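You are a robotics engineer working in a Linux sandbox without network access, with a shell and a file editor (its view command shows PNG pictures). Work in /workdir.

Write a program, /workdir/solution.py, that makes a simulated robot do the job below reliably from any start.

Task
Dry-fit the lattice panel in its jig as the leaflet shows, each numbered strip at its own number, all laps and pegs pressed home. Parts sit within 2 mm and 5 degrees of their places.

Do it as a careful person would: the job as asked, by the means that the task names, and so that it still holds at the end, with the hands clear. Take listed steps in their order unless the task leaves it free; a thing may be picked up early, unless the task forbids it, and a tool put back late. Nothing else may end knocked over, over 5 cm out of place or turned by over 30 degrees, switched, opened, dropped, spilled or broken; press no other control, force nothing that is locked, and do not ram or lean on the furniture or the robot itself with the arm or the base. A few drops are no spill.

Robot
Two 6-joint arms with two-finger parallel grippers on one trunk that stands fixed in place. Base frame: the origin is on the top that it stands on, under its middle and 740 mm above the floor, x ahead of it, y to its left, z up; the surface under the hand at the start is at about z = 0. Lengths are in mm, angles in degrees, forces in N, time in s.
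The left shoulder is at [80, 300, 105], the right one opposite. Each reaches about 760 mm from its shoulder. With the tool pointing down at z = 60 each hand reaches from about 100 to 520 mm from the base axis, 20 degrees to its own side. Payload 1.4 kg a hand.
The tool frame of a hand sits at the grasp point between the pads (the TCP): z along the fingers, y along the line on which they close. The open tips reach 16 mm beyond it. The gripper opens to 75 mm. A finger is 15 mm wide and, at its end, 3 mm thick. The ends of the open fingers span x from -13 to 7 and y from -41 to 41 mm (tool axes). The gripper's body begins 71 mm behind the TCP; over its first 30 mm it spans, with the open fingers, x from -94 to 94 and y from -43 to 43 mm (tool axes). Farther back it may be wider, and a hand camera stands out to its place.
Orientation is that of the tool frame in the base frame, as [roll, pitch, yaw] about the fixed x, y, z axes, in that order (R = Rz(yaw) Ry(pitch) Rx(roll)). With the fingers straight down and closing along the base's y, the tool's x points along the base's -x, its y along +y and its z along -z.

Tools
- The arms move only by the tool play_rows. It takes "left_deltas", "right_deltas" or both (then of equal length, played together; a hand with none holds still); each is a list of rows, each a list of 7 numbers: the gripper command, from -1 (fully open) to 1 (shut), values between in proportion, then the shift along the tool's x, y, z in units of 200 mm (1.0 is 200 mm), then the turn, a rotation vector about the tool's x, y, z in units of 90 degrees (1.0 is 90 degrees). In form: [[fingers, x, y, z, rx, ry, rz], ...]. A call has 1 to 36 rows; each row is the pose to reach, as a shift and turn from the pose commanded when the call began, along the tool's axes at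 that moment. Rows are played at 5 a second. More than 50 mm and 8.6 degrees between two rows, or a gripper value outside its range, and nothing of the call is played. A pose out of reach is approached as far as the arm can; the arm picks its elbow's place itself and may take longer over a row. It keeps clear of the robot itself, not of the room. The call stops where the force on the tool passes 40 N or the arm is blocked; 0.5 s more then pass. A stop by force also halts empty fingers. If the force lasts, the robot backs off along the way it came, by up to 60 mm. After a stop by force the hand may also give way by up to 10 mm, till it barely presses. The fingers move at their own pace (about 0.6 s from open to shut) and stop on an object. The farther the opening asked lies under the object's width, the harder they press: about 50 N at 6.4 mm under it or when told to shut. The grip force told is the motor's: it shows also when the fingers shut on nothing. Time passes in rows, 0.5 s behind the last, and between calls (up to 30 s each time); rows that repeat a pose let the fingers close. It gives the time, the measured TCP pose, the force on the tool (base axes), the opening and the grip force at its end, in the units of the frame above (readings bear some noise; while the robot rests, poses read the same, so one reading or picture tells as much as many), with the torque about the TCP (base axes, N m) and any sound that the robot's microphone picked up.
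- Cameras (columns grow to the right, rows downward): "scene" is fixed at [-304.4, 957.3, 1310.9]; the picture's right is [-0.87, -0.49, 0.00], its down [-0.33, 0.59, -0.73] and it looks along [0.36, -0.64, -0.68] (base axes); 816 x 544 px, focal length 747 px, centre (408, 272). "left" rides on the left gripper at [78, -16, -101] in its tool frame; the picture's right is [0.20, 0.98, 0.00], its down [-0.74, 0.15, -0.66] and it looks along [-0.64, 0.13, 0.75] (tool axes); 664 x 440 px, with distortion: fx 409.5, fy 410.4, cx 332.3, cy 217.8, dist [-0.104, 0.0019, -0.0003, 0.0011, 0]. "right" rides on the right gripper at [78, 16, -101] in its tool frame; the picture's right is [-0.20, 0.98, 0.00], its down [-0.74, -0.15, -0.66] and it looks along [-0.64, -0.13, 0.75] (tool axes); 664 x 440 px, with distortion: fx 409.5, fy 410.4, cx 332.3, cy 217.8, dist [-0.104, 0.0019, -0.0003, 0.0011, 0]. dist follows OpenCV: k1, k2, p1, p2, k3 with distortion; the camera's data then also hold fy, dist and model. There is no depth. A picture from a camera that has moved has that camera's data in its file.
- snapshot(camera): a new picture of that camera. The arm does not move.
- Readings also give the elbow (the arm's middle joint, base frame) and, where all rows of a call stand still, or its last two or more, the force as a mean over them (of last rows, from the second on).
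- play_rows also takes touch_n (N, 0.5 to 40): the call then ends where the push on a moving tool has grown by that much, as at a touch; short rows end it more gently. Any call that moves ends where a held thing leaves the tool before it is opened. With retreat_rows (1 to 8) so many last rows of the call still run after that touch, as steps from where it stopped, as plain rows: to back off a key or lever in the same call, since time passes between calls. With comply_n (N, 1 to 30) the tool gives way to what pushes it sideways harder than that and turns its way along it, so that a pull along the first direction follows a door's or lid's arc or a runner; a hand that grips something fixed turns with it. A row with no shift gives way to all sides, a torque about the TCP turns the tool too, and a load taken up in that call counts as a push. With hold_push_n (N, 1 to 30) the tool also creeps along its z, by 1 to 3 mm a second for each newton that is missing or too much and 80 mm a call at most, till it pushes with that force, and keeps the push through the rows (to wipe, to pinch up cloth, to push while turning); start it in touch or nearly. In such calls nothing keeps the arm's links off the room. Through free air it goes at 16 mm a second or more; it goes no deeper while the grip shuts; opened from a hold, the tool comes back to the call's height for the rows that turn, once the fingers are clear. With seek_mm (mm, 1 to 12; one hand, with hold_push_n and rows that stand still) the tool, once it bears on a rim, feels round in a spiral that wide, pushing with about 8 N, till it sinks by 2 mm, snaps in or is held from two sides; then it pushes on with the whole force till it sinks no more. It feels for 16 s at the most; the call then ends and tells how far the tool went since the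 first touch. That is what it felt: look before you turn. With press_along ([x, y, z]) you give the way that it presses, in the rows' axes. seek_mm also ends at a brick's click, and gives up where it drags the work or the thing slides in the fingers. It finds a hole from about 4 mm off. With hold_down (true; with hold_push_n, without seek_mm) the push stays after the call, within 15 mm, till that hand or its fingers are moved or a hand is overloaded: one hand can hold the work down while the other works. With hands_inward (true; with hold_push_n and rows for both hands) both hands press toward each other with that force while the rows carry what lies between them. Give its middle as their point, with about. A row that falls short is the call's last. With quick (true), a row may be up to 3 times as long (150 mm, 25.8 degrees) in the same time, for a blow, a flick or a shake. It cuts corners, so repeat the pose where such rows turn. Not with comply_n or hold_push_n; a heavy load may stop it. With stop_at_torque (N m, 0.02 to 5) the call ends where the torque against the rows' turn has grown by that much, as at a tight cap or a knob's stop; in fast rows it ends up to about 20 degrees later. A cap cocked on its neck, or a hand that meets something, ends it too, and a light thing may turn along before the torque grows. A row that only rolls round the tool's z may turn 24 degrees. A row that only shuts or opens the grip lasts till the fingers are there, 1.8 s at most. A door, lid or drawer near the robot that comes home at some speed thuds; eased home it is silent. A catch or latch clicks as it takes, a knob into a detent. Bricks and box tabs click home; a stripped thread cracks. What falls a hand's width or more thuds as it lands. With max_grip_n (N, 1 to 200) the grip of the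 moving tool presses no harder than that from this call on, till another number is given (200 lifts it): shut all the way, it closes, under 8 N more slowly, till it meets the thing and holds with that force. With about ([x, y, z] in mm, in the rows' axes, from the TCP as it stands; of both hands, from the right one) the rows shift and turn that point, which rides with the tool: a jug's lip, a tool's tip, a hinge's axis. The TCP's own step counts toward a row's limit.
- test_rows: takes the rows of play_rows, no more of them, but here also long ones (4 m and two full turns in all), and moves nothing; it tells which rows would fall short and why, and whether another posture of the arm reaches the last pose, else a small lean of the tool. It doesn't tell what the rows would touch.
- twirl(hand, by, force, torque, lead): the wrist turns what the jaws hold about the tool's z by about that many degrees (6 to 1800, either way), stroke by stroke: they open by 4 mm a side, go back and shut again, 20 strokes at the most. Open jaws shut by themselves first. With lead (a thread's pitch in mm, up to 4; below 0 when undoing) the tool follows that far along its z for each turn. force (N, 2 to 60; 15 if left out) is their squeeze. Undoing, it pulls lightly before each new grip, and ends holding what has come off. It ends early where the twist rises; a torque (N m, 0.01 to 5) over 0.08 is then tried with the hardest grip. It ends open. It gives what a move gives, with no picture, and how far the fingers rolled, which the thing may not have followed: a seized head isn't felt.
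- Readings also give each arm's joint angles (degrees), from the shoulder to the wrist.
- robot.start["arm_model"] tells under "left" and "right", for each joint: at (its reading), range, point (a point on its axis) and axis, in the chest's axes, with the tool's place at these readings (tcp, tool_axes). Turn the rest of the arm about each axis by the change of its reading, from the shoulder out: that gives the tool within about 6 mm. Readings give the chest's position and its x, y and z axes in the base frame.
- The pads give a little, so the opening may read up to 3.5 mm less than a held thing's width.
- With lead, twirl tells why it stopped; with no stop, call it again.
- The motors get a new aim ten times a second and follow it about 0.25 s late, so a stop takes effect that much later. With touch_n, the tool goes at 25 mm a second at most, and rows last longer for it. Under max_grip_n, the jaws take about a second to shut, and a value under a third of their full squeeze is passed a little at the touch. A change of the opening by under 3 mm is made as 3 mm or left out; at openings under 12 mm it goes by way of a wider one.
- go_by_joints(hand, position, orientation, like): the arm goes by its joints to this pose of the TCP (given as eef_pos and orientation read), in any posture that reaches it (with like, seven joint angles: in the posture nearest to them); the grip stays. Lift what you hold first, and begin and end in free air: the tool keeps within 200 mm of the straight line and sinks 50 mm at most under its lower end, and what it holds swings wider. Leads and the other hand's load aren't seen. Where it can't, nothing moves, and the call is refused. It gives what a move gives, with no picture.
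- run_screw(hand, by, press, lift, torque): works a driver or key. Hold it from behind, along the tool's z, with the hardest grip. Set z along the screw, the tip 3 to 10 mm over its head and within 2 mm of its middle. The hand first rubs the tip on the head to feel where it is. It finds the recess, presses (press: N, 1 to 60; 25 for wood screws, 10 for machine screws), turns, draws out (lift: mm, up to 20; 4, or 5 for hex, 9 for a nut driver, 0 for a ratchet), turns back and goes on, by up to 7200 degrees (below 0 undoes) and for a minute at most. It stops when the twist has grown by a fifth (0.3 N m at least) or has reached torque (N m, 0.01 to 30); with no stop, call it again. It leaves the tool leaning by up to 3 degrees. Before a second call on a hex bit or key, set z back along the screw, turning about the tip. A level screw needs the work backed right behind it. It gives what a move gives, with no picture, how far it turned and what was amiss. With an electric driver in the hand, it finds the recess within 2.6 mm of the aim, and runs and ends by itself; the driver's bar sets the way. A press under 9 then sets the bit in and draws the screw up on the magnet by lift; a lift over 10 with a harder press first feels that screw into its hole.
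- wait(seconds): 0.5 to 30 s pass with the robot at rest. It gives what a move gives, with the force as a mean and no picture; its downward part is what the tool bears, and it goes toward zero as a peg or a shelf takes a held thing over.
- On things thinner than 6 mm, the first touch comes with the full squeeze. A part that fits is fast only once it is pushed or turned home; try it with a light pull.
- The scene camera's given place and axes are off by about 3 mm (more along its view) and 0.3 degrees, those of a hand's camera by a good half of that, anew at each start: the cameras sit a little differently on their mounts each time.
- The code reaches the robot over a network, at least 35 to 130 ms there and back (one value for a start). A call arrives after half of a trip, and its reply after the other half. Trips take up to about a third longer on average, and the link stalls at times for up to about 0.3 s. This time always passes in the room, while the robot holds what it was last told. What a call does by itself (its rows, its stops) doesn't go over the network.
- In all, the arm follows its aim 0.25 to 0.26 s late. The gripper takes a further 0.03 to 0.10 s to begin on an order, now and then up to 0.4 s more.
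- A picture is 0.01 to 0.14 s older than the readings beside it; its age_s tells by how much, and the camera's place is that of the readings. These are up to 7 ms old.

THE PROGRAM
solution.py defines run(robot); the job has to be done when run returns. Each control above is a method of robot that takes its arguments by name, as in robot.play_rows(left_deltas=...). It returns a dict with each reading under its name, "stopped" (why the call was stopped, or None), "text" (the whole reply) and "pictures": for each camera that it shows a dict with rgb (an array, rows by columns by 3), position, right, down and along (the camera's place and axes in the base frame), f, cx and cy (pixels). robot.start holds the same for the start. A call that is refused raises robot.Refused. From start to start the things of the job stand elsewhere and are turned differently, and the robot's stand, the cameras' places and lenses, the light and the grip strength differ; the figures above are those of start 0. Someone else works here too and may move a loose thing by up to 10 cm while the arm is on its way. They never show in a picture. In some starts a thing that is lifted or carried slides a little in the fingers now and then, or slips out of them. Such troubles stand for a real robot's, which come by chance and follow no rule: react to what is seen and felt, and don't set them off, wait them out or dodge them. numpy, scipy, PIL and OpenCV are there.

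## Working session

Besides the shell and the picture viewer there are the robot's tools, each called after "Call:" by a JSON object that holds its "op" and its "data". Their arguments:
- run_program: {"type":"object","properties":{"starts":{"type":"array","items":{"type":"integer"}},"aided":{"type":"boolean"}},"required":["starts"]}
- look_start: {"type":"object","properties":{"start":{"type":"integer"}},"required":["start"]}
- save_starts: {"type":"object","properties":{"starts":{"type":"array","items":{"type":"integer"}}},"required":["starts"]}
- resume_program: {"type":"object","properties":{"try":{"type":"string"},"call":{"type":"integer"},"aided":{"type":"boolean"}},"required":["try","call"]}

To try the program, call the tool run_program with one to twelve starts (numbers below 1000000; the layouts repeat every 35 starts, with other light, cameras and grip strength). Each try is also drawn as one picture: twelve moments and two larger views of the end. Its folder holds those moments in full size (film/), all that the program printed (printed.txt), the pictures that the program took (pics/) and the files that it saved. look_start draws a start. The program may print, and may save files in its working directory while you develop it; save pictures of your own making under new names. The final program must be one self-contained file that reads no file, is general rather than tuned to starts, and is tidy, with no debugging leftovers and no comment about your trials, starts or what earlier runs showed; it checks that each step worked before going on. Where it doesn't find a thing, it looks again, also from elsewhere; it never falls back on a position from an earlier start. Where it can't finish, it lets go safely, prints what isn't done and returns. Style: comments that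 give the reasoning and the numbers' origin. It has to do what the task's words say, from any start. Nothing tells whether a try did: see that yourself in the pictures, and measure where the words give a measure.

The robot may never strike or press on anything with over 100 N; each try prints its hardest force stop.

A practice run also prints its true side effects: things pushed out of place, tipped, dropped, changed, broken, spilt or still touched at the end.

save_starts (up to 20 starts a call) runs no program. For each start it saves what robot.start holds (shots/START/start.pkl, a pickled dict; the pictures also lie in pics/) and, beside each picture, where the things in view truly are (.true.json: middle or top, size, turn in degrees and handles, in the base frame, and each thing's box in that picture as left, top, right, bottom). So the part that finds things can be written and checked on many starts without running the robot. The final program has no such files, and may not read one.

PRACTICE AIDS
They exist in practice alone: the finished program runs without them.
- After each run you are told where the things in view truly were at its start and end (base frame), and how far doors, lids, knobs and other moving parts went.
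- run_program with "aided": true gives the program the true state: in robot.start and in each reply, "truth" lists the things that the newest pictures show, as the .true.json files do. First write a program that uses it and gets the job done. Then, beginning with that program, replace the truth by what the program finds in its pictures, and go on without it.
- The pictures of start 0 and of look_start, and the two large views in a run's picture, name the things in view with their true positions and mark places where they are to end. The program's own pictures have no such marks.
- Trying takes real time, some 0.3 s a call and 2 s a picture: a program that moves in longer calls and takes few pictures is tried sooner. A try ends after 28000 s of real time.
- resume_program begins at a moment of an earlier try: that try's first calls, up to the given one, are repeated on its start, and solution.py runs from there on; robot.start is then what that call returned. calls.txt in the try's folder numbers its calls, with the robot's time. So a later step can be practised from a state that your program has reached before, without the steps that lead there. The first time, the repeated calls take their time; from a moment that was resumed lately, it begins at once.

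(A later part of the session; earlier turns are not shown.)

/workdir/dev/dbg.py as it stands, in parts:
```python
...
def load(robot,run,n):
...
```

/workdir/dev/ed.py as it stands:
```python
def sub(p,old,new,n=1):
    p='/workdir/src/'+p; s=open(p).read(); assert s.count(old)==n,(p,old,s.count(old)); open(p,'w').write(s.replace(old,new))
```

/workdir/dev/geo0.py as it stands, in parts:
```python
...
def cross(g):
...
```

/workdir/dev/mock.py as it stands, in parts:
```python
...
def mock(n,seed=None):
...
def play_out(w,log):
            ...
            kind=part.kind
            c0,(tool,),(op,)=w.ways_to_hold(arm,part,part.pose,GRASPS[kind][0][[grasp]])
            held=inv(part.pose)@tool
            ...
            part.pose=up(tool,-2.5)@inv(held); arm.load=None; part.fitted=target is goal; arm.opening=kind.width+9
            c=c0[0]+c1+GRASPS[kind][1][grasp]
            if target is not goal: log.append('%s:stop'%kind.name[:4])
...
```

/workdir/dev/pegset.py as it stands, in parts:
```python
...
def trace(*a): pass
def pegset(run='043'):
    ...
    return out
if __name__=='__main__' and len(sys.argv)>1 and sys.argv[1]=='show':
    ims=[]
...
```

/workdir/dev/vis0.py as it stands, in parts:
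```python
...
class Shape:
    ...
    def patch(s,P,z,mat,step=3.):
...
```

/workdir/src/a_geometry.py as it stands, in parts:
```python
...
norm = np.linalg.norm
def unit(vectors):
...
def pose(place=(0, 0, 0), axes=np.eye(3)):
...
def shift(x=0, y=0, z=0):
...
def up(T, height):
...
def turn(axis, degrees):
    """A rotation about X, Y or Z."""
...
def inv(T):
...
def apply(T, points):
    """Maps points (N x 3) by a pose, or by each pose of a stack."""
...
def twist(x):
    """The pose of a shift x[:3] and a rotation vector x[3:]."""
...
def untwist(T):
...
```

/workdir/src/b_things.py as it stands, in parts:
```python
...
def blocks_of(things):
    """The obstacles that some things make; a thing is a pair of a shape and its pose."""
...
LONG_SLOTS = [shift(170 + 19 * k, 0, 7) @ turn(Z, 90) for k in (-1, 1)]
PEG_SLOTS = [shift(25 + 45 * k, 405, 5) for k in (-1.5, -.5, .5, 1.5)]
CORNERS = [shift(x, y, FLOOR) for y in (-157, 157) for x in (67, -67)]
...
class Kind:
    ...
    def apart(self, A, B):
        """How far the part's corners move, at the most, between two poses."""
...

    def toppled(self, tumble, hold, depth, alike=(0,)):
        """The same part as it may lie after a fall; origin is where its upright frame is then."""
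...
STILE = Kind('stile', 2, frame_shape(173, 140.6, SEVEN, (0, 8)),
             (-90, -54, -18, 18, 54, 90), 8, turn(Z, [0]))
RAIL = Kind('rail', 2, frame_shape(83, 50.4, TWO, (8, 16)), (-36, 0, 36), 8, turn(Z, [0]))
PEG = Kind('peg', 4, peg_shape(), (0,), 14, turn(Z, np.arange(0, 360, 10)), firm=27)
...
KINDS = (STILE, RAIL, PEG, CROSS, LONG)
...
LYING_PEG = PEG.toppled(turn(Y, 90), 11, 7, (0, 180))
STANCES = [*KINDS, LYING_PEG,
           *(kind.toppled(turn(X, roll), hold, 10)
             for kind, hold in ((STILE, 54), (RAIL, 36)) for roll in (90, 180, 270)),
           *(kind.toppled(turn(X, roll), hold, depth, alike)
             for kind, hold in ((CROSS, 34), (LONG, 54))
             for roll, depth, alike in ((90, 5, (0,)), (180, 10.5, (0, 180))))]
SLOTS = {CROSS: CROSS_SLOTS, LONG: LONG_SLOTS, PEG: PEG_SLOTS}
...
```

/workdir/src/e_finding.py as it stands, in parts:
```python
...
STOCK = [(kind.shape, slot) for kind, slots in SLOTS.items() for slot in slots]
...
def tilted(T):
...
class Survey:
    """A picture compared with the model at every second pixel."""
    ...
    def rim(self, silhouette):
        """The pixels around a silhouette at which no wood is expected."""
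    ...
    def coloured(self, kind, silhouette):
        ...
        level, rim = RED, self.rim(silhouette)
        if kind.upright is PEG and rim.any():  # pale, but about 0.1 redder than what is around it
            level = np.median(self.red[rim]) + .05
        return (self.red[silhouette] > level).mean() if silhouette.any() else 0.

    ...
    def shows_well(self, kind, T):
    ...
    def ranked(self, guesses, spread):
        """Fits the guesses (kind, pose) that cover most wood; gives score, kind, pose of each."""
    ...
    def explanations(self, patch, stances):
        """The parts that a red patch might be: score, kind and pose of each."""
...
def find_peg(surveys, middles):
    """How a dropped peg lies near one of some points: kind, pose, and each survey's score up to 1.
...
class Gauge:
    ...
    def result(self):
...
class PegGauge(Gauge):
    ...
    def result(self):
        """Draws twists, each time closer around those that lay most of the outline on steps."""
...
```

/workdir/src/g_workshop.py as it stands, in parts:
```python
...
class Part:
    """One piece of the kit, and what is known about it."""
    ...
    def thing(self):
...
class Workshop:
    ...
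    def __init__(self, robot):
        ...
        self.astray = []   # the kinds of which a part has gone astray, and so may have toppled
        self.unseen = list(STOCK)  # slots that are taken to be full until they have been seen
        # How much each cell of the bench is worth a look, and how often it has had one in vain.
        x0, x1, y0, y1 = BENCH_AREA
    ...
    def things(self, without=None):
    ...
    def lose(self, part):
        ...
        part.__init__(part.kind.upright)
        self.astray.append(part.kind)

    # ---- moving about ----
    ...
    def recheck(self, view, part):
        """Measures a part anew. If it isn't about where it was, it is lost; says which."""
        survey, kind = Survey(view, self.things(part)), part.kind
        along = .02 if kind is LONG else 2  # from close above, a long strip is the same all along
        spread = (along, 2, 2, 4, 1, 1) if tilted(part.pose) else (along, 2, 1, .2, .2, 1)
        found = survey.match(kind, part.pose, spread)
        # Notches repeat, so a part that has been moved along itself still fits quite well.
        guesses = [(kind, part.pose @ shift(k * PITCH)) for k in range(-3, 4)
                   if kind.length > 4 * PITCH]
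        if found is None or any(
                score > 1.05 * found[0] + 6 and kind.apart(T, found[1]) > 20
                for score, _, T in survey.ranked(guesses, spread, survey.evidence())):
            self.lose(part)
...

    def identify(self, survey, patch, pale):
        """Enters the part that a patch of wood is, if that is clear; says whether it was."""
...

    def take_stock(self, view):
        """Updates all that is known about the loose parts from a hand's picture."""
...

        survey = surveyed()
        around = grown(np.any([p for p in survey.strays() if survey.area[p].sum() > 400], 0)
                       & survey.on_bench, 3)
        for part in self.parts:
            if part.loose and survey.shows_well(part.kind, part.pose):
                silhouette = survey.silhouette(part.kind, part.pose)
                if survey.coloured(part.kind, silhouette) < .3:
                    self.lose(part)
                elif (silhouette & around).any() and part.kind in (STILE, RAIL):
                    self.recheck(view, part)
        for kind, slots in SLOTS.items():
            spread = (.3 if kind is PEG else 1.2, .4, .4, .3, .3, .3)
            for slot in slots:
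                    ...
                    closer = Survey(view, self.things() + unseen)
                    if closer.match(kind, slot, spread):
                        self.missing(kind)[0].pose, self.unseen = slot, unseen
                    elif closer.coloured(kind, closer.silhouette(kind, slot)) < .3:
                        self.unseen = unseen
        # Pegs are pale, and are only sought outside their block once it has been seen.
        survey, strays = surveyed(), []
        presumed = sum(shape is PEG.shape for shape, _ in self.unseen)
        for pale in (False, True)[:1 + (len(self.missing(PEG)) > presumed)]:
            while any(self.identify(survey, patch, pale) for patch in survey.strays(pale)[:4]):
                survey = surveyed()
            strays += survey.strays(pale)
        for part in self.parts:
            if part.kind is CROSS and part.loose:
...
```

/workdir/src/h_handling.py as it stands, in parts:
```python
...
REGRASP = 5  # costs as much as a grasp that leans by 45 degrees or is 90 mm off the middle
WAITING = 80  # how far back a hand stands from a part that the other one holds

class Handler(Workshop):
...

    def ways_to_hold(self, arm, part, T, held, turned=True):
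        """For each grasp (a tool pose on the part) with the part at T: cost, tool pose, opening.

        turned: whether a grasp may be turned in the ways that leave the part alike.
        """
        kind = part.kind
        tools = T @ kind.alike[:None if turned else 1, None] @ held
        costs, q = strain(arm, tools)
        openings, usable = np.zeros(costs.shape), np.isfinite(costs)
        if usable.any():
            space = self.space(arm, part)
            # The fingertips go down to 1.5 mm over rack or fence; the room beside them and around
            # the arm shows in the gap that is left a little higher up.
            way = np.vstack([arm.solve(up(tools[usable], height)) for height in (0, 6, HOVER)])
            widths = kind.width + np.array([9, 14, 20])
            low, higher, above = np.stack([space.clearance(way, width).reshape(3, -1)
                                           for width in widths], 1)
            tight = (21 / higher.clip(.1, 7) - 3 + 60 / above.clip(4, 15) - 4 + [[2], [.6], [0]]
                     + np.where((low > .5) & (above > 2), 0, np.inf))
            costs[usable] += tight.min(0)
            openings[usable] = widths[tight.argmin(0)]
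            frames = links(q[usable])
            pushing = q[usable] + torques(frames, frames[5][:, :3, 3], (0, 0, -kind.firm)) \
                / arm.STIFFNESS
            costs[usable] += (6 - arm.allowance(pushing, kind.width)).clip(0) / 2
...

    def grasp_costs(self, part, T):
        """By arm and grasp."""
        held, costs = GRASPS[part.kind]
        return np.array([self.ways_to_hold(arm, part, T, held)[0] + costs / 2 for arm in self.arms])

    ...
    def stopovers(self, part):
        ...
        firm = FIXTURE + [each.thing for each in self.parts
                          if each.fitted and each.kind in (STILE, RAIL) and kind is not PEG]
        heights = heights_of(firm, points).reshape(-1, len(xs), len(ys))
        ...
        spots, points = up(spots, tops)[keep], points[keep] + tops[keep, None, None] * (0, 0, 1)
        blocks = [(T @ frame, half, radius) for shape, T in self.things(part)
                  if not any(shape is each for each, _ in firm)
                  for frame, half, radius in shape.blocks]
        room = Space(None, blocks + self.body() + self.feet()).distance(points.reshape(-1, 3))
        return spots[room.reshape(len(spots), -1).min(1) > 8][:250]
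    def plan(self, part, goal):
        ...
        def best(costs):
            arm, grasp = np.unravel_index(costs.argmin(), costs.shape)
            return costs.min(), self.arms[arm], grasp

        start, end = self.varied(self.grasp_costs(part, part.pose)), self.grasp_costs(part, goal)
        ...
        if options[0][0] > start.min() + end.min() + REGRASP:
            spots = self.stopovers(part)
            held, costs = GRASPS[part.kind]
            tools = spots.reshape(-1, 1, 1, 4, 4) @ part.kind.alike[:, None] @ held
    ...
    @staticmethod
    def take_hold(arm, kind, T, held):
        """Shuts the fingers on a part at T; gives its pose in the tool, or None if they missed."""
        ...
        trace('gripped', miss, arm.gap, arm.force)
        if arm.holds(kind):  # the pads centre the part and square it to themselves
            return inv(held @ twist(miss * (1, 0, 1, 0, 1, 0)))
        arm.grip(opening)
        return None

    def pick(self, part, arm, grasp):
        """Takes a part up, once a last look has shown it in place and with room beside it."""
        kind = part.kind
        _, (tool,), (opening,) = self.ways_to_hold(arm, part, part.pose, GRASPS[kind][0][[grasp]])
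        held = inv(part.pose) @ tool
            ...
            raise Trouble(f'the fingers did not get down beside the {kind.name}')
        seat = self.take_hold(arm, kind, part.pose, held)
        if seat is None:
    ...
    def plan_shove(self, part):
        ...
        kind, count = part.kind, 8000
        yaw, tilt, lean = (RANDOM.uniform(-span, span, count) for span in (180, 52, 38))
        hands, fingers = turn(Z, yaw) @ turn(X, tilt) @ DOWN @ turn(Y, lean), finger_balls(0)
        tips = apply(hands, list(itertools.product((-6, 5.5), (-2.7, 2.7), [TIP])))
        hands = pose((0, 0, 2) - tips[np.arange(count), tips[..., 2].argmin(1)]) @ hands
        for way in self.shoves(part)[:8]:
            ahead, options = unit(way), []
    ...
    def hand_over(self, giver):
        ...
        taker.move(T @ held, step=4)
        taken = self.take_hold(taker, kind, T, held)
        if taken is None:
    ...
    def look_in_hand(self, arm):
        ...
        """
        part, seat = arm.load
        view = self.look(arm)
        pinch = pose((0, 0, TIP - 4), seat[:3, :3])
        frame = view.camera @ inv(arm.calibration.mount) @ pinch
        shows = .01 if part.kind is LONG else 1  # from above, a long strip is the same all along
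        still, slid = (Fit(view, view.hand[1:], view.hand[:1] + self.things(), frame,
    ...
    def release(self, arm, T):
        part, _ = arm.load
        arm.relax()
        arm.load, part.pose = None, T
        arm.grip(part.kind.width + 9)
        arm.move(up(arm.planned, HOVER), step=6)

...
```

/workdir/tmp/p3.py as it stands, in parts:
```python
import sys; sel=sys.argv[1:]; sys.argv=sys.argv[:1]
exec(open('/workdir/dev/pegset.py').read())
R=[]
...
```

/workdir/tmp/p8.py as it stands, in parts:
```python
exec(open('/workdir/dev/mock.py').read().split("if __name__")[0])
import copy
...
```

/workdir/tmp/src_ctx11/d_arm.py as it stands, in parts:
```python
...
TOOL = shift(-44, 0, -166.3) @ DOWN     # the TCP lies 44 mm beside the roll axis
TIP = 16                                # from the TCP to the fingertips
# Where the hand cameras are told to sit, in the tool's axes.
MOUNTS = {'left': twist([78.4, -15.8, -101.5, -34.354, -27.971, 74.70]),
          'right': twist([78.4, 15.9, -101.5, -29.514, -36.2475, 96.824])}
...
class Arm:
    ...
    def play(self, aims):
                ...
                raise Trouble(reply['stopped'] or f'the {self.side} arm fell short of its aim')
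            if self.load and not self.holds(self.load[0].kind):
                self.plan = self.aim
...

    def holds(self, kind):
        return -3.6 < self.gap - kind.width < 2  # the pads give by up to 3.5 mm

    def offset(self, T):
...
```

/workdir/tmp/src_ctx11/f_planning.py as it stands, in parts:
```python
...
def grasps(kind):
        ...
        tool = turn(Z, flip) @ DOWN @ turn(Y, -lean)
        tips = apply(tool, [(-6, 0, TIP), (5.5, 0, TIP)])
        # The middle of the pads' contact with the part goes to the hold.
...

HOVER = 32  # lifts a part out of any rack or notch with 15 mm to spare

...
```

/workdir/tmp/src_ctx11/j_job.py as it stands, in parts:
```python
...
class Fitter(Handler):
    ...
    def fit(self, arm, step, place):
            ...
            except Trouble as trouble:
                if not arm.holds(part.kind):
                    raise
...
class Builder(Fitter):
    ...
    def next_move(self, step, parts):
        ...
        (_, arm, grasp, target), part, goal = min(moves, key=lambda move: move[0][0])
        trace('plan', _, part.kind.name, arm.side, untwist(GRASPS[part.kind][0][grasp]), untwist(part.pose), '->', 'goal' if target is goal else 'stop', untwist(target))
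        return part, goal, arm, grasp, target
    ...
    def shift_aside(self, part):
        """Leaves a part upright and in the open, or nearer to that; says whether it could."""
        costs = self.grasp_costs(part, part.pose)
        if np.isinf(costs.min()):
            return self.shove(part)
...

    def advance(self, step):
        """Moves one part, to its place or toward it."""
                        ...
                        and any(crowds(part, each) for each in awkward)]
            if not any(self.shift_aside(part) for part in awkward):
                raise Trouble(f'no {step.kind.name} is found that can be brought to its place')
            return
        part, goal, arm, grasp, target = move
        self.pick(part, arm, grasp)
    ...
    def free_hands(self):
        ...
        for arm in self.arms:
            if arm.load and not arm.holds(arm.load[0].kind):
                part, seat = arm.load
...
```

```bash
cd /workdir && cat > tmp/e1.py <<'EOF'
exec(open('/workdir/dev/ed.py').read())
f='g_workshop.py'
sub(f,"""        self.unseen = list(STOCK)  # slots that are taken to be full until they have been seen
""","""        self.glimpses = []  # the last surveys that showed what may be a dropped peg
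        self.unseen = list(STOCK)  # slots that are taken to be full until they have been seen
""")
sub(f,"""        self.astray.append(part.kind)
""","""        self.astray, self.glimpses = self.astray + [part.kind], []
""")
sub(f,"""        survey, kind = Survey(view, self.things(part)), part.kind
        along =""","""        survey, kind = Survey(view, self.things(part)), part.kind
        if kind is LYING_PEG:
            near = RANDOM.normal(middle(kind, part.pose)[:3, 3], 2, (5000, 3))
            stance, T, scores = find_peg(self.glimpses + [survey] * 2, near)
            if stance is not kind or scores[-1] < .5 or kind.apart(T, part.pose) > 8:
                self.lose(part)
                return False
            part.pose = max(T @ kind.alike, key=lambda U: U[:3, X] @ part.pose[:3, X])
            return True
        along =""")
sub(f,"survey.ranked(guesses, spread, survey.evidence())","survey.ranked(guesses, spread)")
a=open('/workdir/src/'+f).read()
i=a.index("    def identify(self"); j=a.index("    def take_stock")
a=a[:i]+'''    def enter(self, kind, T):
        """Notes where a missing part has turned up; says whether one of that kind was missing."""
        for part in self.parts if not self.missing(kind.upright) else []:
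            if part.kind.upright is kind.upright and part.loose \\
                    and norm(part.pose[:3, 3] - T[:3, 3]) < 120:
                self.lose(part)  # it may be the one that was moved here
        for part in self.missing(kind.upright)[:1]:
            # A peg that is taken to stand on its block is in a hole there, 11 mm lower.
            slots = [slot for slot in SLOTS.get(kind, [])
                     if kind.apart(slot, T) < (14 if kind is PEG else 4)]
            part.kind, part.pose = kind, (slots + [T])[0]
            return True
        return False

    def identify(self, survey, patch):
        """Enters the part that a patch of red wood is, if that is clear; says whether it was."""
        stances = [kind for kind in STANCES if kind.upright is not PEG
                   and (kind in KINDS or kind.upright in self.astray)]
        # Toppled or tilted, a part has to fit better to be believed.
        found = [(score * (1 - .1 * (kind not in KINDS) - .1 * tilted(T)), kind, T)
                 for score, kind, T in survey.explanations(patch, stances)]
        score, kind, T = max(found, key=lambda each: each[0], default=(0, None, None))
        if score < 20:
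            return False
        rivals = [(other, U) for each, other, U in found if each > .92 * score - 4
                  and (other is not kind or kind.apart(T, U) > 12)]
        if rivals or not survey.shows_well(kind, T):
            for other, U in rivals + [(kind, T)]:
                self.wonder(apply(U, other.shape.corners), 20, 100)
            return False
        return self.enter(kind, T)

    def identify_peg(self, survey, patch):
        """The same for a pale patch. Two looks from 20 degrees apart have to show a peg there."""
        surveys, count = self.glimpses + [survey], 10000
        heights = RANDOM.uniform(3, survey.points[patch, 2].max() + 20, (count, 1))
        kind, T, scores = find_peg(
            surveys, survey.view.on_plane(RANDOM.choice(survey.rays[patch], count), heights))
        sights = unit(np.array([each.view.camera[:3, 3] for each in surveys]) - T[:3, 3])
        second = scores[sights @ sights[-1] < np.cos(np.radians(20))].max(initial=0)
        return min(scores[-1], second) > .6 and self.enter(kind, T)

'''+a[j:]
open('/workdir/src/'+f,'w').write(a)
sub(f,"""        # Pegs are pale, and are only sought outside their block once it has been seen.
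        survey, strays = surveyed(), []
        presumed = sum(shape is PEG.shape for shape, _ in self.unseen)
        for pale in (False, True)[:1 + (len(self.missing(PEG)) > presumed)]:
            while any(self.identify(survey, patch, pale) for patch in survey.strays(pale)[:4]):
                survey = surveyed()
            strays += survey.strays(pale)
""","""        survey = surveyed()
        while any(self.identify(survey, patch) for patch in survey.strays()[:4]):
            survey = surveyed()
        strays = survey.strays()
        # Pegs are only sought outside their block once it has been seen.
        if len(self.missing(PEG)) > sum(shape is PEG.shape for shape, _ in self.unseen):
            glimpse = [survey] if survey.strays(pale=True) else []
            while any(self.identify_peg(survey, patch) for patch in survey.strays(pale=True)[:4]):
                survey = surveyed()
            self.glimpses = (self.glimpses + glimpse)[-3:]
            strays += survey.strays(pale=True)
""")
EOF
python3 tmp/e1.py; cat dev/ed.py; cat src/c_vision.py
```

```text
def sub(p,old,new,n=1):
    p='/workdir/src/'+p; s=open(p).read(); assert s.count(old)==n,(p,old,s.count(old)); open(p,'w').write(s.replace(old,new))
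# ------------------------------------------------------------------------------------------------
# Pictures: casting rays at the model, and fitting its edges to those in a picture.
# A "thing" is a pair (shape, pose); "xy" is a ray's direction in the camera's axes, at z = 1.
# ------------------------------------------------------------------------------------------------

LUMA = np.array([.299, .587, .114])
# Brightness and two colour differences; those are weighted up as wood differs mainly in hue.
YCC = np.array([LUMA, 3 * ((1, 0, 0) - LUMA), 2 * ((0, 0, 1) - LUMA)])
TONES = COLOURS @ YCC.T
RANDOM = np.random.default_rng(0)


class View:
    """One picture. told: the camera's pose as reported; camera: its best known world pose."""

    def __init__(self, picture):
        self.rgb = picture['rgb'].astype('f4')
        self.ycc = cv2.transform(self.rgb, YCC)
        self.f = picture['f']
        self.size = np.array(self.rgb.shape[1::-1])
        self.matrix = np.array([[self.f, 0, picture['cx']],
                                [0, picture.get('fy', self.f), picture['cy']], [0, 0, 1]])
        self.dist = np.array(picture.get('dist', np.zeros(5)), float)
        axes = np.array([picture['right'], picture['down'], picture['along']]).T
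        self.told = self.camera = pose(picture['position'], Rotation.from_matrix(axes).as_matrix())
        self.hand = []  # the gripper and what it holds, where they show in the picture
        soft = np.log(cv2.GaussianBlur(self.rgb, (0, 0), .7) + 4)
        self.hue = soft[..., :2] - soft[..., 1:]  # log of red / green and of green / blue
        self.grey = np.zeros(2)                   # the hue that the grey bench has here

    def pixel(self, xy):
        """Column and row of rays, by OpenCV's lens model."""
        x, y = xy[..., 0], xy[..., 1]
        k1, k2, p1, p2 = self.dist[:4]
        r2 = np.minimum(x * x + y * y, 2.5)  # the polynomial folds back far outside the picture
        radial = 1 + k1 * r2 + k2 * r2 * r2
        bent = np.stack([x * radial + 2 * p1 * x * y + p2 * (r2 + 2 * x * x),
                         y * radial + 2 * p2 * x * y + p1 * (r2 + 2 * y * y)], -1)
        return bent * self.matrix.diagonal()[:2] + self.matrix[:2, 2]

    def inside(self, xy, border=3):
        pixel = self.pixel(xy)
        return ((pixel >= border) & (pixel <= self.size - 1 - border)).all(-1)

    def project(self, points):
        local = apply(inv(self.camera), points)
        return local[..., :2] / np.maximum(local[..., 2:], 1), local[..., 2]

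    def grid(self, step):
        """The rays of every step-th pixel, as rows by columns."""
        pixels = np.stack(np.meshgrid(*(np.arange(0., n, step) for n in self.size)), -1)
        rays = cv2.undistortPoints(pixels.reshape(-1, 1, 2), self.matrix, self.dist)
        return rays.reshape(pixels.shape)

    def sample(self, image, xy):
        """The image's values along rays that are given as rows by columns."""
        return cv2.remap(image, self.pixel(xy).astype('f4'), None, cv2.INTER_CUBIC,
                         borderMode=cv2.BORDER_REPLICATE)

    def redness(self):
        """About 0.28 on the parts, 0.16 on the pegs, and under 0.09 on jig, racks and bench."""
        return ((self.hue - self.grey) @ (1, -.35)).astype('f4')

    def yellowness(self):
        """About 0.35 on pine, 0.15 on plywood, and 0 on the bench."""
        return ((self.hue - self.grey) @ (-.35, 1)).astype('f4')

    def on_plane(self, xy, z):
        rays = np.c_[xy, np.ones(len(xy))] @ self.camera[:3, :3].T
        return self.camera[:3, 3] + rays * (z - self.camera[2, 3]) / np.minimum(rays[:, 2:], -1e-3)


def cast(camera, things, xy, shrink=0.):
    """For each ray: depth, material, how far the face points up, and which thing it meets."""
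    rays = np.c_[xy, np.ones(len(xy))]
    depth = -(camera[2, 3] + shrink) / np.minimum(rays @ camera[2, :3], -1e-3)
    material, facing, which = np.full(len(xy), BENCH), np.ones(len(xy)), np.full(len(xy), -1)
    world = inv(camera)

    def near(corners, x, y):
        if corners[:, 2].max() < 5:
            return np.zeros(0, int)
        spots = corners[:, :2] / np.maximum(corners[:, 2:], 1)
        low, high = spots.min(0), spots.max(0)
        return np.flatnonzero((x >= low[0]) & (x <= high[0]) & (y >= low[1]) & (y <= high[1]))

    for number, (shape, T) in enumerate(things):
        M = world @ T
        subset = near(apply(M, shape.corners), rays[:, 0], rays[:, 1])
        if not len(subset):
            continue
        eye, x, y, local = inv(M)[:3, 3], rays[subset, 0], rays[subset, 1], rays[subset] @ M[:3, :3]
        for corners, planes, stuff in shape.pieces:
            j = near(apply(M, corners), x, y)
            if not len(j):
                continue
            slope = planes[:, :3] @ local[j].T
            slope[np.abs(slope) < 1e-9] = 1e-9
            t = -(planes[:, :3] @ eye + planes[:, 3] + shrink)[:, None] / slope
            entries = np.where(slope < 0, t, -1e9)
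            entry, leave = entries.max(0), np.where(slope > 0, t, 1e9).min(0)
            hit = (entry < leave) & (entry > 0) & (entry < depth[subset[j]])
            i = subset[j[hit]]
            depth[i], material[i], which[i] = entry[hit], stuff, number
            facing[i] = planes[entries[:, hit].argmax(0), :3] @ T[2, :3]
    return depth, material, facing, which


def heights_of(things, points):
    """How high the things reach over some points."""
    far = 1e6
    xy = points.reshape(-1, 3)[:, :2] * (1, -1) / far
    return far - cast(shift(z=far) @ turn(X, 180), things, xy)[0]


class Edges:
    """The points on a group's edges that should show, with the colour step across each."""

    def __init__(self, view, group, others, limit=900):
        camera, things = view.camera, group + others
        rows = np.vstack([shape.edges_at(T) for shape, T in group])
        xy, depth = view.project(rows[:, :3])
        along = rows[:, 3:6] @ camera[:3, :3]
        along = along[:, :2] - xy * along[:, 2:]
        keep = np.flatnonzero((depth > 30) & view.inside(xy, 4) & (norm(along, axis=1) > .25))
        keep = keep[cast(camera, things, xy[keep], .15)[0] > depth[keep]]
        rows, xy, depth, along = rows[keep], xy[keep], depth[keep], along[keep]
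        along /= norm(along, axis=1, keepdims=True)
        across = along[:, ::-1] * (-1, 1)

        # Paint the model at four spots across the edge. Light comes from above, so upright faces
        # are about half as bright. Only a clear step with nothing else close to it is of use.
        spots = xy[:, None] + np.array([-2.6, -.7, .7, 2.6])[:, None] / view.f * across[:, None]
        behind, material, facing, _ = (a.reshape(-1, 4)
                                       for a in cast(camera, things, spots.reshape(-1, 2)))
        tone = TONES[material] * (.48 + .52 * facing.clip(0, 1))[..., None]
        mark = rows[:, 6].astype(int)
        tone[mark >= 0, :2] = TONES[mark[mark >= 0], None]
        steps = np.diff(tone, axis=1) / ((tone[:, 1:, :1] + tone[:, :-1, :1]) / 2 + 10)
        size = norm(steps, axis=2)
        keep = np.flatnonzero((size[:, 1] > .3) & (size[:, ::2].max(1, initial=0) < .2)
                              & (behind.min(1, initial=1e9) > depth - 12))
        if len(keep) > limit:
            keep = keep[np.linspace(0, len(keep) - 1, limit).astype(int)]
        self.view, self.count = view, len(keep)
        self.points, self.xy, self.depth = rows[keep, :3], xy[keep], depth[keep]
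        self.along, self.across = along[keep], across[keep]
        self.step, self.thin = steps[keep, 1], mark[keep] == INK

    def jacobian(self, frame):
        """Pixels that each point moves across its edge for a twist of the group about frame."""
        gradient = np.c_[self.across, -(self.across * self.xy).sum(1)]
        gradient = gradient * (self.view.f / self.depth[:, None]) @ self.view.camera[:3, :3].T
        gradient = gradient @ frame[:3, :3]
        return np.c_[gradient, np.radians(np.cross(apply(inv(frame), self.points), gradient))]

    def search(self, reach):
        """For each point, the four best fitting steps within reach: score and offset (pixels)."""
        view = self.view
        offsets = np.arange(-reach - 3, reach + 4)
        rays = self.xy[:, None] + offsets[:, None] * self.across[:, None] / view.f
        line = sum(view.sample(view.ycc, rays + t * self.along[:, None] / view.f)
                   for t in (-1, 0, 1)) / 3
        change = line[:, 4:] - line[:, :-4]  # the cameras blur colour more than brightness
        change[..., 0] = line[:, 3:-1, 0] - line[:, 1:-3, 0]
        change[self.thin] = ((line[:, 4:] + line[:, :-4]) / 2 - line[:, 2:-2])[self.thin]
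        level = np.maximum(line[:, 3:-1, 0] + line[:, 1:-3, 0], 0) / 2 + 10
        wanted = self.step.copy()
        wanted[self.thin, 1:] = 0
        wanted /= norm(wanted, axis=1, keepdims=True) + 1e-9
        response = np.einsum('nkc,nc->nk', change, wanted)
        agreement = (response / (norm(change, axis=2) + .1)).clip(0, 1) ** 3
        strength = (response / level - .04) / (.3 * norm(self.step, axis=1, keepdims=True))
        a, b, c = response[:, :-2], response[:, 1:-1], response[:, 2:]
        score = ((b >= a) & (b > c) & view.inside(rays[:, 3:-3], 2)) * \
            (strength.clip(0, 1) * agreement)[:, 1:-1]
        offset = offsets[3:-3] + ((c - a) / (2 * np.maximum(2 * b - a - c, 1e-4))).clip(-.5, .5)
        best = np.argsort(-score, axis=1)[:, :4]
        return np.take_along_axis(score, best, 1), np.take_along_axis(offset, best, 1)


class Fit:
    """The twist x about frame that lays a rigid group of things on the picture.

    prior: the covariance that x has beforehand. information: what the picture tells about x.
    share: how many of the count edge points were found, from 0 to about 0.85.
    """

    def __init__(self, view, group, others, frame, prior):
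        self.x, self.information, self.share, self.count = np.zeros(6), np.zeros((6, 6)), 0., 0
        self.move = pose()
        for first in (True, False, False):
            edges = Edges(view, [(shape, self.move @ T) for shape, T in group], others)
            if edges.count < 8:
                self.share = self.count = 0
                return
            self.improve(edges, edges.jacobian(frame @ twist(self.x)), prior, first)
            self.move = frame @ twist(self.x) @ inv(frame)

    def improve(self, edges, J, prior, first):
        """Least squares, in which an edge counts the less the farther (pixels) it is off."""
        spread = np.percentile(np.sqrt(np.einsum('ni,ij,nj->n', J, prior, J)), 80)
        reach = int(np.clip(2.5 * spread, 4, 70)) if first else 4
        score, offset = edges.search(reach)
        guesses, widths = np.zeros((1, 6)), (1.5, 1, .7, .7)
        if reach > 4:
            # Notches and tallies repeat, so the nearest edge may be the wrong one: draw many
            # twists from the prior, and follow up those that bring most points near an edge.
            guesses = RANDOM.multivariate_normal(np.zeros(6), prior, 80 * reach)
            guesses[0] = 0
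            bins = np.arange(-reach - 8, reach + 9)
            nearness = (score[..., None] * np.exp(-(offset[..., None] - bins) ** 2 / 18)).max(1)
            index = (np.rint(guesses @ J.T).astype(int) - bins[0]).clip(0, len(bins) - 1)
            guesses = guesses[np.argsort(-nearness[np.arange(len(J)), index].sum(1))[:24]]
            widths = (4, 3, 3, 2, 2, 1.5, 1.5, 1, 1, .7)
        # Neighbouring points err alike: all together count as 40 at most, of 0.5 pixels each.
        noise, firmness = .25 * max(1, edges.count / 40), np.linalg.inv(prior)
        for width in widths:
            misses = offset - (guesses @ J.T)[..., None]
            weights = score * np.exp(-misses ** 2 / (2 * width ** 2))
            best = weights.argmax(2)[..., None]
            weights, misses = (np.take_along_axis(a, best, 2)[..., 0] for a in (weights, misses))
            information = (J.T * weights[:, None]) @ J / noise
            pull = (weights * misses) @ J / noise - (self.x + guesses) @ firmness
            guesses = guesses + np.linalg.solve(information + firmness, pull[..., None])[..., 0]
        unlikely = np.einsum('hi,ij,hj->h', self.x + guesses, firmness, self.x + guesses)
        best = np.argmax(weights.sum(1) - 2 * noise * unlikely)
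        self.x = untwist(twist(self.x) @ twist(guesses[best]))
        self.edges, self.weights = edges, weights[best]  # dev
        self.information = information[best]
        self.share, self.count = weights[best].mean(), edges.count
```

```bash
cd /workdir && cat > tmp/e2.py <<'EOF'
exec(open('/workdir/dev/ed.py').read())
sub('e_finding.py',"""        if kind.upright is PEG and rim.any():  # pale, but about 0.1 redder than what is around it
            level = np.median(self.red[rim]) + .05
""","""        if kind.upright is PEG:  # pale, but about 0.1 redder than bench or pine around it
            level = np.median(np.r_[self.red[rim], .05]) + .05
""")
sub('b_things.py',"""    def toppled(self,""",'''    def span(self, held):
        """The part's size between the fingers, for a tool pose on it."""
        return self.length if abs(held[X, Y]) > .7 else self.width

    def toppled(self,''')
sub('d_arm.py',"if self.load and not self.holds(self.load[0].kind):","if self.load and not self.holds(*self.load):")
sub('d_arm.py',"""    def holds(self, kind):
        return -3.6 < self.gap - kind.width < 2  # the pads give by up to 3.5 mm
""","""    def holds(self, part, seat):
        return -3.6 < self.gap - part.kind.span(inv(seat)) < 2  # the pads give by up to 3.5 mm
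""")
sub('f_planning.py',"""HOVER = 32 ""","""def odd_grasps(kind, yaws):
    \"\"\"The same for a part in a tight spot: anywhere along it, and tilted across it, too.\"\"\"
    count, span = 1500, kind.span(turn(Z, yaws[0]))
    along = .42 * (kind.length + kind.width - span)
    hold, lean, tilt, depth = RANDOM.uniform((-along, -40, -30, min(kind.depth, 5)),
                                             (along, 45, 30, kind.depth), (count, 4)).T
    tilt *= RANDOM.random(count)
    tools = turn(X, tilt) @ DOWN @ turn(Y, -lean)
    tips = apply(tools, [(-6, 0, TIP), (5.5, 0, TIP)])
    higher = tips[..., 2].min(1) + span / 2 * np.abs(tools[:, Z, Y])  # of the two fingers
    tools = shift(hold - tips[..., 0].mean(1), -tips[:, 0, 1], kind.height - depth - higher) @ tools
    return (turn(Z, RANDOM.choice(yaws, count)) @ tools,
            (lean / 20) ** 2 + (tilt / 10) ** 2 + 3 * (hold / along) ** 2 + kind.depth - depth)


def squared(held):
    \"\"\"A tool pose on a part once the pads have turned the part to lie flat on them.\"\"\"
    pinch, closing = pose((held @ shift(z=TIP - 3))[:3, 3]), held[:3, Y]
    rotation = np.degrees(np.arcsin(np.cross(closing, closing.round())))
    return pinch @ twist(np.r_[0, 0, 0, rotation]) @ inv(pinch) @ held


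HOVER = 32 """)
f='h_handling.py'
sub(f,"            widths = kind.width + np.array([9, 14, 20])\n","            widths = kind.span(held[0]) + np.array([4, 9, 14, 20])\n")
sub(f,"""            tight = (21 / higher.clip(.1, 7) - 3 + 60 / above.clip(4, 15) - 4 + [[2], [.6], [0]]
                     + np.where((low > .5) & (above > 2), 0, np.inf))
""","""            tight = (21 / higher.clip(.1, 7) - 3 + 60 / above.clip(4, 15) - 4
                     + np.where((low > .5) & (above > 2), [[12], [2], [.6], [0]], np.inf))
""")
sub(f,'''    def grasp_costs(self, part, T):
        """By arm and grasp."""
        held, costs = GRASPS[part.kind]
''','''    def grasp_costs(self, part, T, choice=None):
        """By arm and grasp, for the usual grasps or another choice of them."""
        held, costs = choice or GRASPS[part.kind]
''')
sub(f,"""                          if each.fitted and each.kind in (STILE, RAIL) and kind is not PEG]""","""                          if each.fitted and each.kind in (STILE, RAIL) and kind.upright is not PEG]""")
sub(f,"""        blocks = [(T @ frame, half, radius) for shape, T in self.things(part)
                  if not any(shape is each for each, _ in firm)
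                  for frame, half, radius in shape.blocks]
""","""        blocks = blocks_of([thing for thing in self.things(part)
                            if not any(thing[1] is T for _, T in firm)])
""")
sub(f,"            return costs.min(), self.arms[arm], grasp\n","            return costs.min(), self.arms[arm], GRASPS[part.kind][0][grasp]\n")
sub(f,'''    def take_hold(arm, kind, T, held):''','''    def take_hold(arm, part, T, held):''')
sub(f,"""        if arm.holds(kind):  # the pads centre the part and square it to themselves
            return inv(held @ twist(miss * (1, 0, 1, 0, 1, 0)))
""","""        seat = inv(squared(held) @ twist(miss * (1, 0, 1, 0, 1, 0)))  # the pads centre the part
        if arm.holds(part, seat):
            return seat
""")
sub(f,"self.ways_to_hold(arm, part, part.pose, GRASPS[kind][0][[grasp]])","self.ways_to_hold(arm, part, part.pose, grasp[None])")
sub(f,"seat = self.take_hold(arm, kind, part.pose, held)","seat = self.take_hold(arm, part, part.pose, held)")
sub(f,"taken = self.take_hold(taker, kind, T, held)","taken = self.take_hold(taker, Part(kind), T, held)")
sub(f,"""        part, _ = arm.load
        arm.relax()
        arm.load, part.pose = None, T
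        arm.grip(part.kind.width + 9)
""","""        part, seat = arm.load
        arm.relax()
        arm.load, part.pose = None, T
        arm.grip(part.kind.span(inv(seat)) + 9)
""")
f='j_job.py'
sub(f,"if not arm.holds(part.kind):","if not arm.holds(*arm.load):")
sub(f,"if arm.load and not arm.holds(arm.load[0].kind):","if arm.load and not arm.holds(*arm.load):")
sub(f,"untwist(GRASPS[part.kind][0][grasp])","untwist(grasp)")
EOF
python3 tmp/e2.py; grep -n "GRASPS\|\.holds(" src/*.py
```

```text
src/d_arm.py:299:            if self.load and not self.holds(*self.load):
src/h_handling.py:5:GRASPS = {kind: grasps(kind) for kind in STANCES}
src/h_handling.py:43:        held, costs = choice or GRASPS[part.kind]
src/h_handling.py:84:            return costs.min(), self.arms[arm], GRASPS[part.kind][0][grasp]
src/h_handling.py:90:            held, costs = GRASPS[part.kind]
src/h_handling.py:121:        if arm.holds(part, seat):
src/h_handling.py:218:        held, costs = GRASPS[kind]
src/j_job.py:148:                if not arm.holds(*arm.load):
src/j_job.py:216:        held, costs = GRASPS[PEG]
src/j_job.py:345:            if arm.load and not arm.holds(*arm.load):
```

```bash
cd /workdir && cat > tmp/e3.py <<'EOF'
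exec(open('/workdir/dev/ed.py').read())
sub('d_arm.py',"""TIP = 16                                # from the TCP to the fingertips
""","""TIP = 16                                # from the TCP to the fingertips
TIPS = [(-6, 0, TIP), (5.5, 0, TIP)]    # their back and front corners
""")
f='f_planning.py'
a=open('/workdir/src/'+f).read()
i=a.index("def odd_grasps"); j=a.index("HOVER = 32")
a=a[:i]+'''def odd_grasps(kind, yaw):
    """The same for a part in a tight spot: anywhere along it, and tilted across it, too."""
    span = kind.span(turn(Z, yaw))
    along = .4 * (kind.length + kind.width - span)
    hold, lean, tilt, depth = RANDOM.uniform((-along, -40, -30, 4), (along, 45, 30, kind.depth),
                                             (2000, 4)).T
    tilt *= RANDOM.random(len(tilt))
    tools = turn(X, tilt) @ DOWN @ turn(Y, -lean)
    x, y, z = apply(tools, TIPS).T
    tools = (turn(Z, yaw + RANDOM.choice(kind.flips, len(tools)))
             @ shift(hold - x.mean(0), -y.mean(0), kind.height - depth - z.min(0)) @ tools)
    depth -= span / 2 * np.abs(tools[:, Z, Y])  # that of the higher finger
    costs = (lean / 20) ** 2 + (tilt / 10) ** 2 + 3 * (hold / along) ** 2 + 2 * (kind.depth - depth)
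    return tools[depth > 4][:600], costs[depth > 4][:600]


def squared(held):
    """A tool pose on a part, once the pads have rolled the part to lie flat on them."""
    pinch, closing = pose((held @ shift(z=TIP - 3))[:3, 3]), held[:3, Y]
    roll = np.degrees(np.arcsin(np.cross(closing, unit(closing * (1, 1, 0)))))
    return pinch @ twist(np.r_[0, 0, 0, roll]) @ inv(pinch) @ held


'''+a[j:]
a=a.replace("apply(tool, [(-6, 0, TIP), (5.5, 0, TIP)])","apply(tool, TIPS)")
open('/workdir/src/'+f,'w').write(a)
f='h_handling.py'
sub(f,'''    def ways_to_hold(self, arm, part, T, held, turned=True):
        """For each grasp (a tool pose on the part) with the part at T: cost, tool pose, opening.

        turned: whether a grasp may be turned in the ways that leave the part alike.
''','''    def ways_to_hold(self, arm, part, T, held, spare=SPARE, turned=True):
        """For each grasp (a tool pose on the part) with the part at T: cost, tool pose, opening.

        turned: whether a grasp may be turned in the ways that leave the part alike.
''')
sub(f,"WAITING = 80 ","SPARE = 9  # how much wider than a part the fingers open, at the least\nWAITING = 80 ")
sub(f,"kind.span(held[0]) + np.array([4, 9, 14, 20])","kind.span(held[0]) + spare + np.array([0, 5, 11])")
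sub(f,"""            tight = (21 / higher.clip(.1, 7) - 3 + 60 / above.clip(4, 15) - 4
                     + np.where((low > .5) & (above > 2), [[12], [2], [.6], [0]], np.inf))
""","""            tight = (21 / higher.clip(.1, 7) - 3 + 60 / above.clip(4, 15) - 4 + [[2], [.6], [0]]
                     + np.where((low > .5) & (above > 2), 0, np.inf))
""")
sub(f,'''    def grasp_costs(self, part, T, choice=None):
        """By arm and grasp, for the usual grasps or another choice of them."""
        held, costs = choice or GRASPS[part.kind]
        return np.array([self.ways_to_hold(arm, part, T, held)[0] + costs / 2 for arm in self.arms])
''','''    def grasp_costs(self, part, T, choice=None, spare=SPARE):
        """By arm and grasp, for the usual grasps or another choice of them."""
        held, costs = choice or GRASPS[part.kind]
        return np.array([self.ways_to_hold(arm, part, T, held, spare)[0] + costs / 2
                         for arm in self.arms])
''')
sub(f,"def pick(self, part, arm, grasp):","def pick(self, part, arm, grasp, spare=SPARE):")
sub(f,"part.pose, grasp[None])","part.pose, grasp[None], spare)")
sub(f,"part.kind.span(inv(seat)) + 9)","part.kind.span(inv(seat)) + SPARE)")
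sub(f,"""        yaw, tilt, lean = (RANDOM.uniform(-span, span, count) for span in (180, 52, 38))
""","""        yaw, tilt, lean = (RANDOM.uniform(-span, span, count) for span in (180, 62, 45))
""")
sub(f,"""        hands = pose((0, 0, 2) - tips[np.arange(count), tips[..., 2].argmin(1)]) @ hands
""","""        # The lower they push, the less a part is apt to tip; a flat one is in no danger of that.
        heights = RANDOM.uniform(2, max(kind.height - 5, 2) if kind.width > kind.height else 2, count)
        hands = up(pose(-tips[np.arange(count), tips[..., 2].argmin(1)]) @ hands, heights)
""")
f='j_job.py'
sub(f,"""        spots = self.stopovers(part)
        costs = [""","""        beyond = max(-apply(inv(seat), TIPS)[:, 2].min(), 0)  # the fingers may stand out under it
        spots = up(self.stopovers(part), beyond)
        costs = [""")
a=open('/workdir/src/'+f).read()
i=a.index("        costs = self.grasp_costs(part, part.pose)\n        if np.isinf(costs.min()):"); j=a.index("    def advance")
a=a[:i]+'''        kind = part.kind
        choices = [(GRASPS[kind], SPARE)]
        # A peg that has rolled against something can still be taken by its ends.
        choices += [(odd_grasps(kind, yaw), 4.5) for yaw in (0, 90)[:1 + (kind is LYING_PEG)]]
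        for choice, spare in choices[:1 if kind is PEG else None]:
            costs = self.varied(self.grasp_costs(part, part.pose, choice, spare))
            if np.isfinite(costs.min()):
                index, grasp = np.unravel_index(costs.argmin(), costs.shape)
                arm = self.arms[index]
                trace('aside', kind.name, STANCES.index(kind), untwist(part.pose), untwist(choice[0][grasp]), spare, costs.min())
                self.pick(part, arm, choice[0][grasp], spare)
                if kind not in KINDS and choice is GRASPS[kind]:
                    self.hand_over(arm)
                    arm = self.other(arm)
                self.stand_down(arm)
                return True
        return self.shove(part)

'''+a[j:]
open('/workdir/src/'+f,'w').write(a)
sub(f,"""            if not any(self.shift_aside(part) for part in awkward):
""","""            if not any(self.shift_aside(part) for part in awkward):
                for part in awkward:  # a fresh look may show them otherwise
                    self.lose(part)
""")
sub('b_things.py',"""PEG_SLOTS = [""","""# A strip that falls back into its slot may also come to rest on one edge, leaning by 21 degrees.
IN_SLOT = np.array([pose(), *(shift(0, side, 1.1) @ turn(X, 21 * side) for side in (-1, 1))])
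PEG_SLOTS = [""")
f='g_workshop.py'
sub(f,"(14 if kind is PEG else 4)","(14 if kind is PEG else 6)")
sub(f,"""                    if closer.match(kind, slot, spread):
                        self.missing(kind)[0].pose, self.unseen = slot, unseen
""","""                    poses = slot @ IN_SLOT[:3 if kind in self.astray and kind is not PEG else 1]
                    found = [(result[0], T) for T in poses
                             if (result := closer.match(kind, T, spread))]
                    if found:
                        self.missing(kind)[0].pose = max(found, key=lambda each: each[0])[1]
                        self.unseen = unseen
""")
EOF
python3 tmp/e3.py; sed -i 's/w.ways_to_hold(arm,part,part.pose,GRASPS\[kind\]\[0\]\[\[grasp\]\])/w.ways_to_hold(arm,part,part.pose,grasp[None])/; s/c=c0\[0\]+c1+GRASPS\[kind\]\[1\]\[grasp\]/c=c0[0]+c1/' dev/mock.py
cat > tmp/q1.py <<'EOF'
import sys; sel=sys.argv[1:]; sys.argv=sys.argv[:1]
exec(open('/workdir/dev/pegset.py').read().replace("__main__","no"))
exec(open('/workdir/dev/mock.py').read().split('\n',1)[1].replace("__main__","no"))
print(apply(IN_SLOT,[(0,-3,0),(0,3,0),(0,0,18)]))
for s,ck,L,pegs in pegset():
    if sel and str(s) not in sel: continue
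    w=mock(s)
    for p,(k,T,f) in zip(w.parts,L[0]['parts']): p.kind,p.pose,p.fitted=STANCES[k],T,f
    for (c,t),part in zip(pegs,w.missing(PEG)):
        print(s,c,t['yaw'],t['tilt'],{k:v for k,v in t.items() if k in('axes','long_axis','rpy')})
        break
    print(pegs[0][1]); break
EOF
OMP_NUM_THREADS=1 python3 tmp/q1.py
```

```text
[[[ 0.   -3.    0.  ]
  [ 0.    3.    0.  ]
  [ 0.    0.   18.  ]]

 [[ 0.   -3.8   2.18]
  [ 0.    1.8   0.02]
  [ 0.    5.45 17.9 ]]

 [[ 0.   -1.8   0.02]
  [ 0.    3.8   2.18]
  [ 0.   -5.45 17.9 ]]]
1 [-28. 204.   4.] -42.0 90 {}
{'name': 'corner peg', 'centre': [282.0, 319.0, 4.0], 'size': [8.0, 8.0, 35.0], 'yaw': -42.0, 'tilt': 90, 'foot_top_z': [0.0, 9.0]}
```

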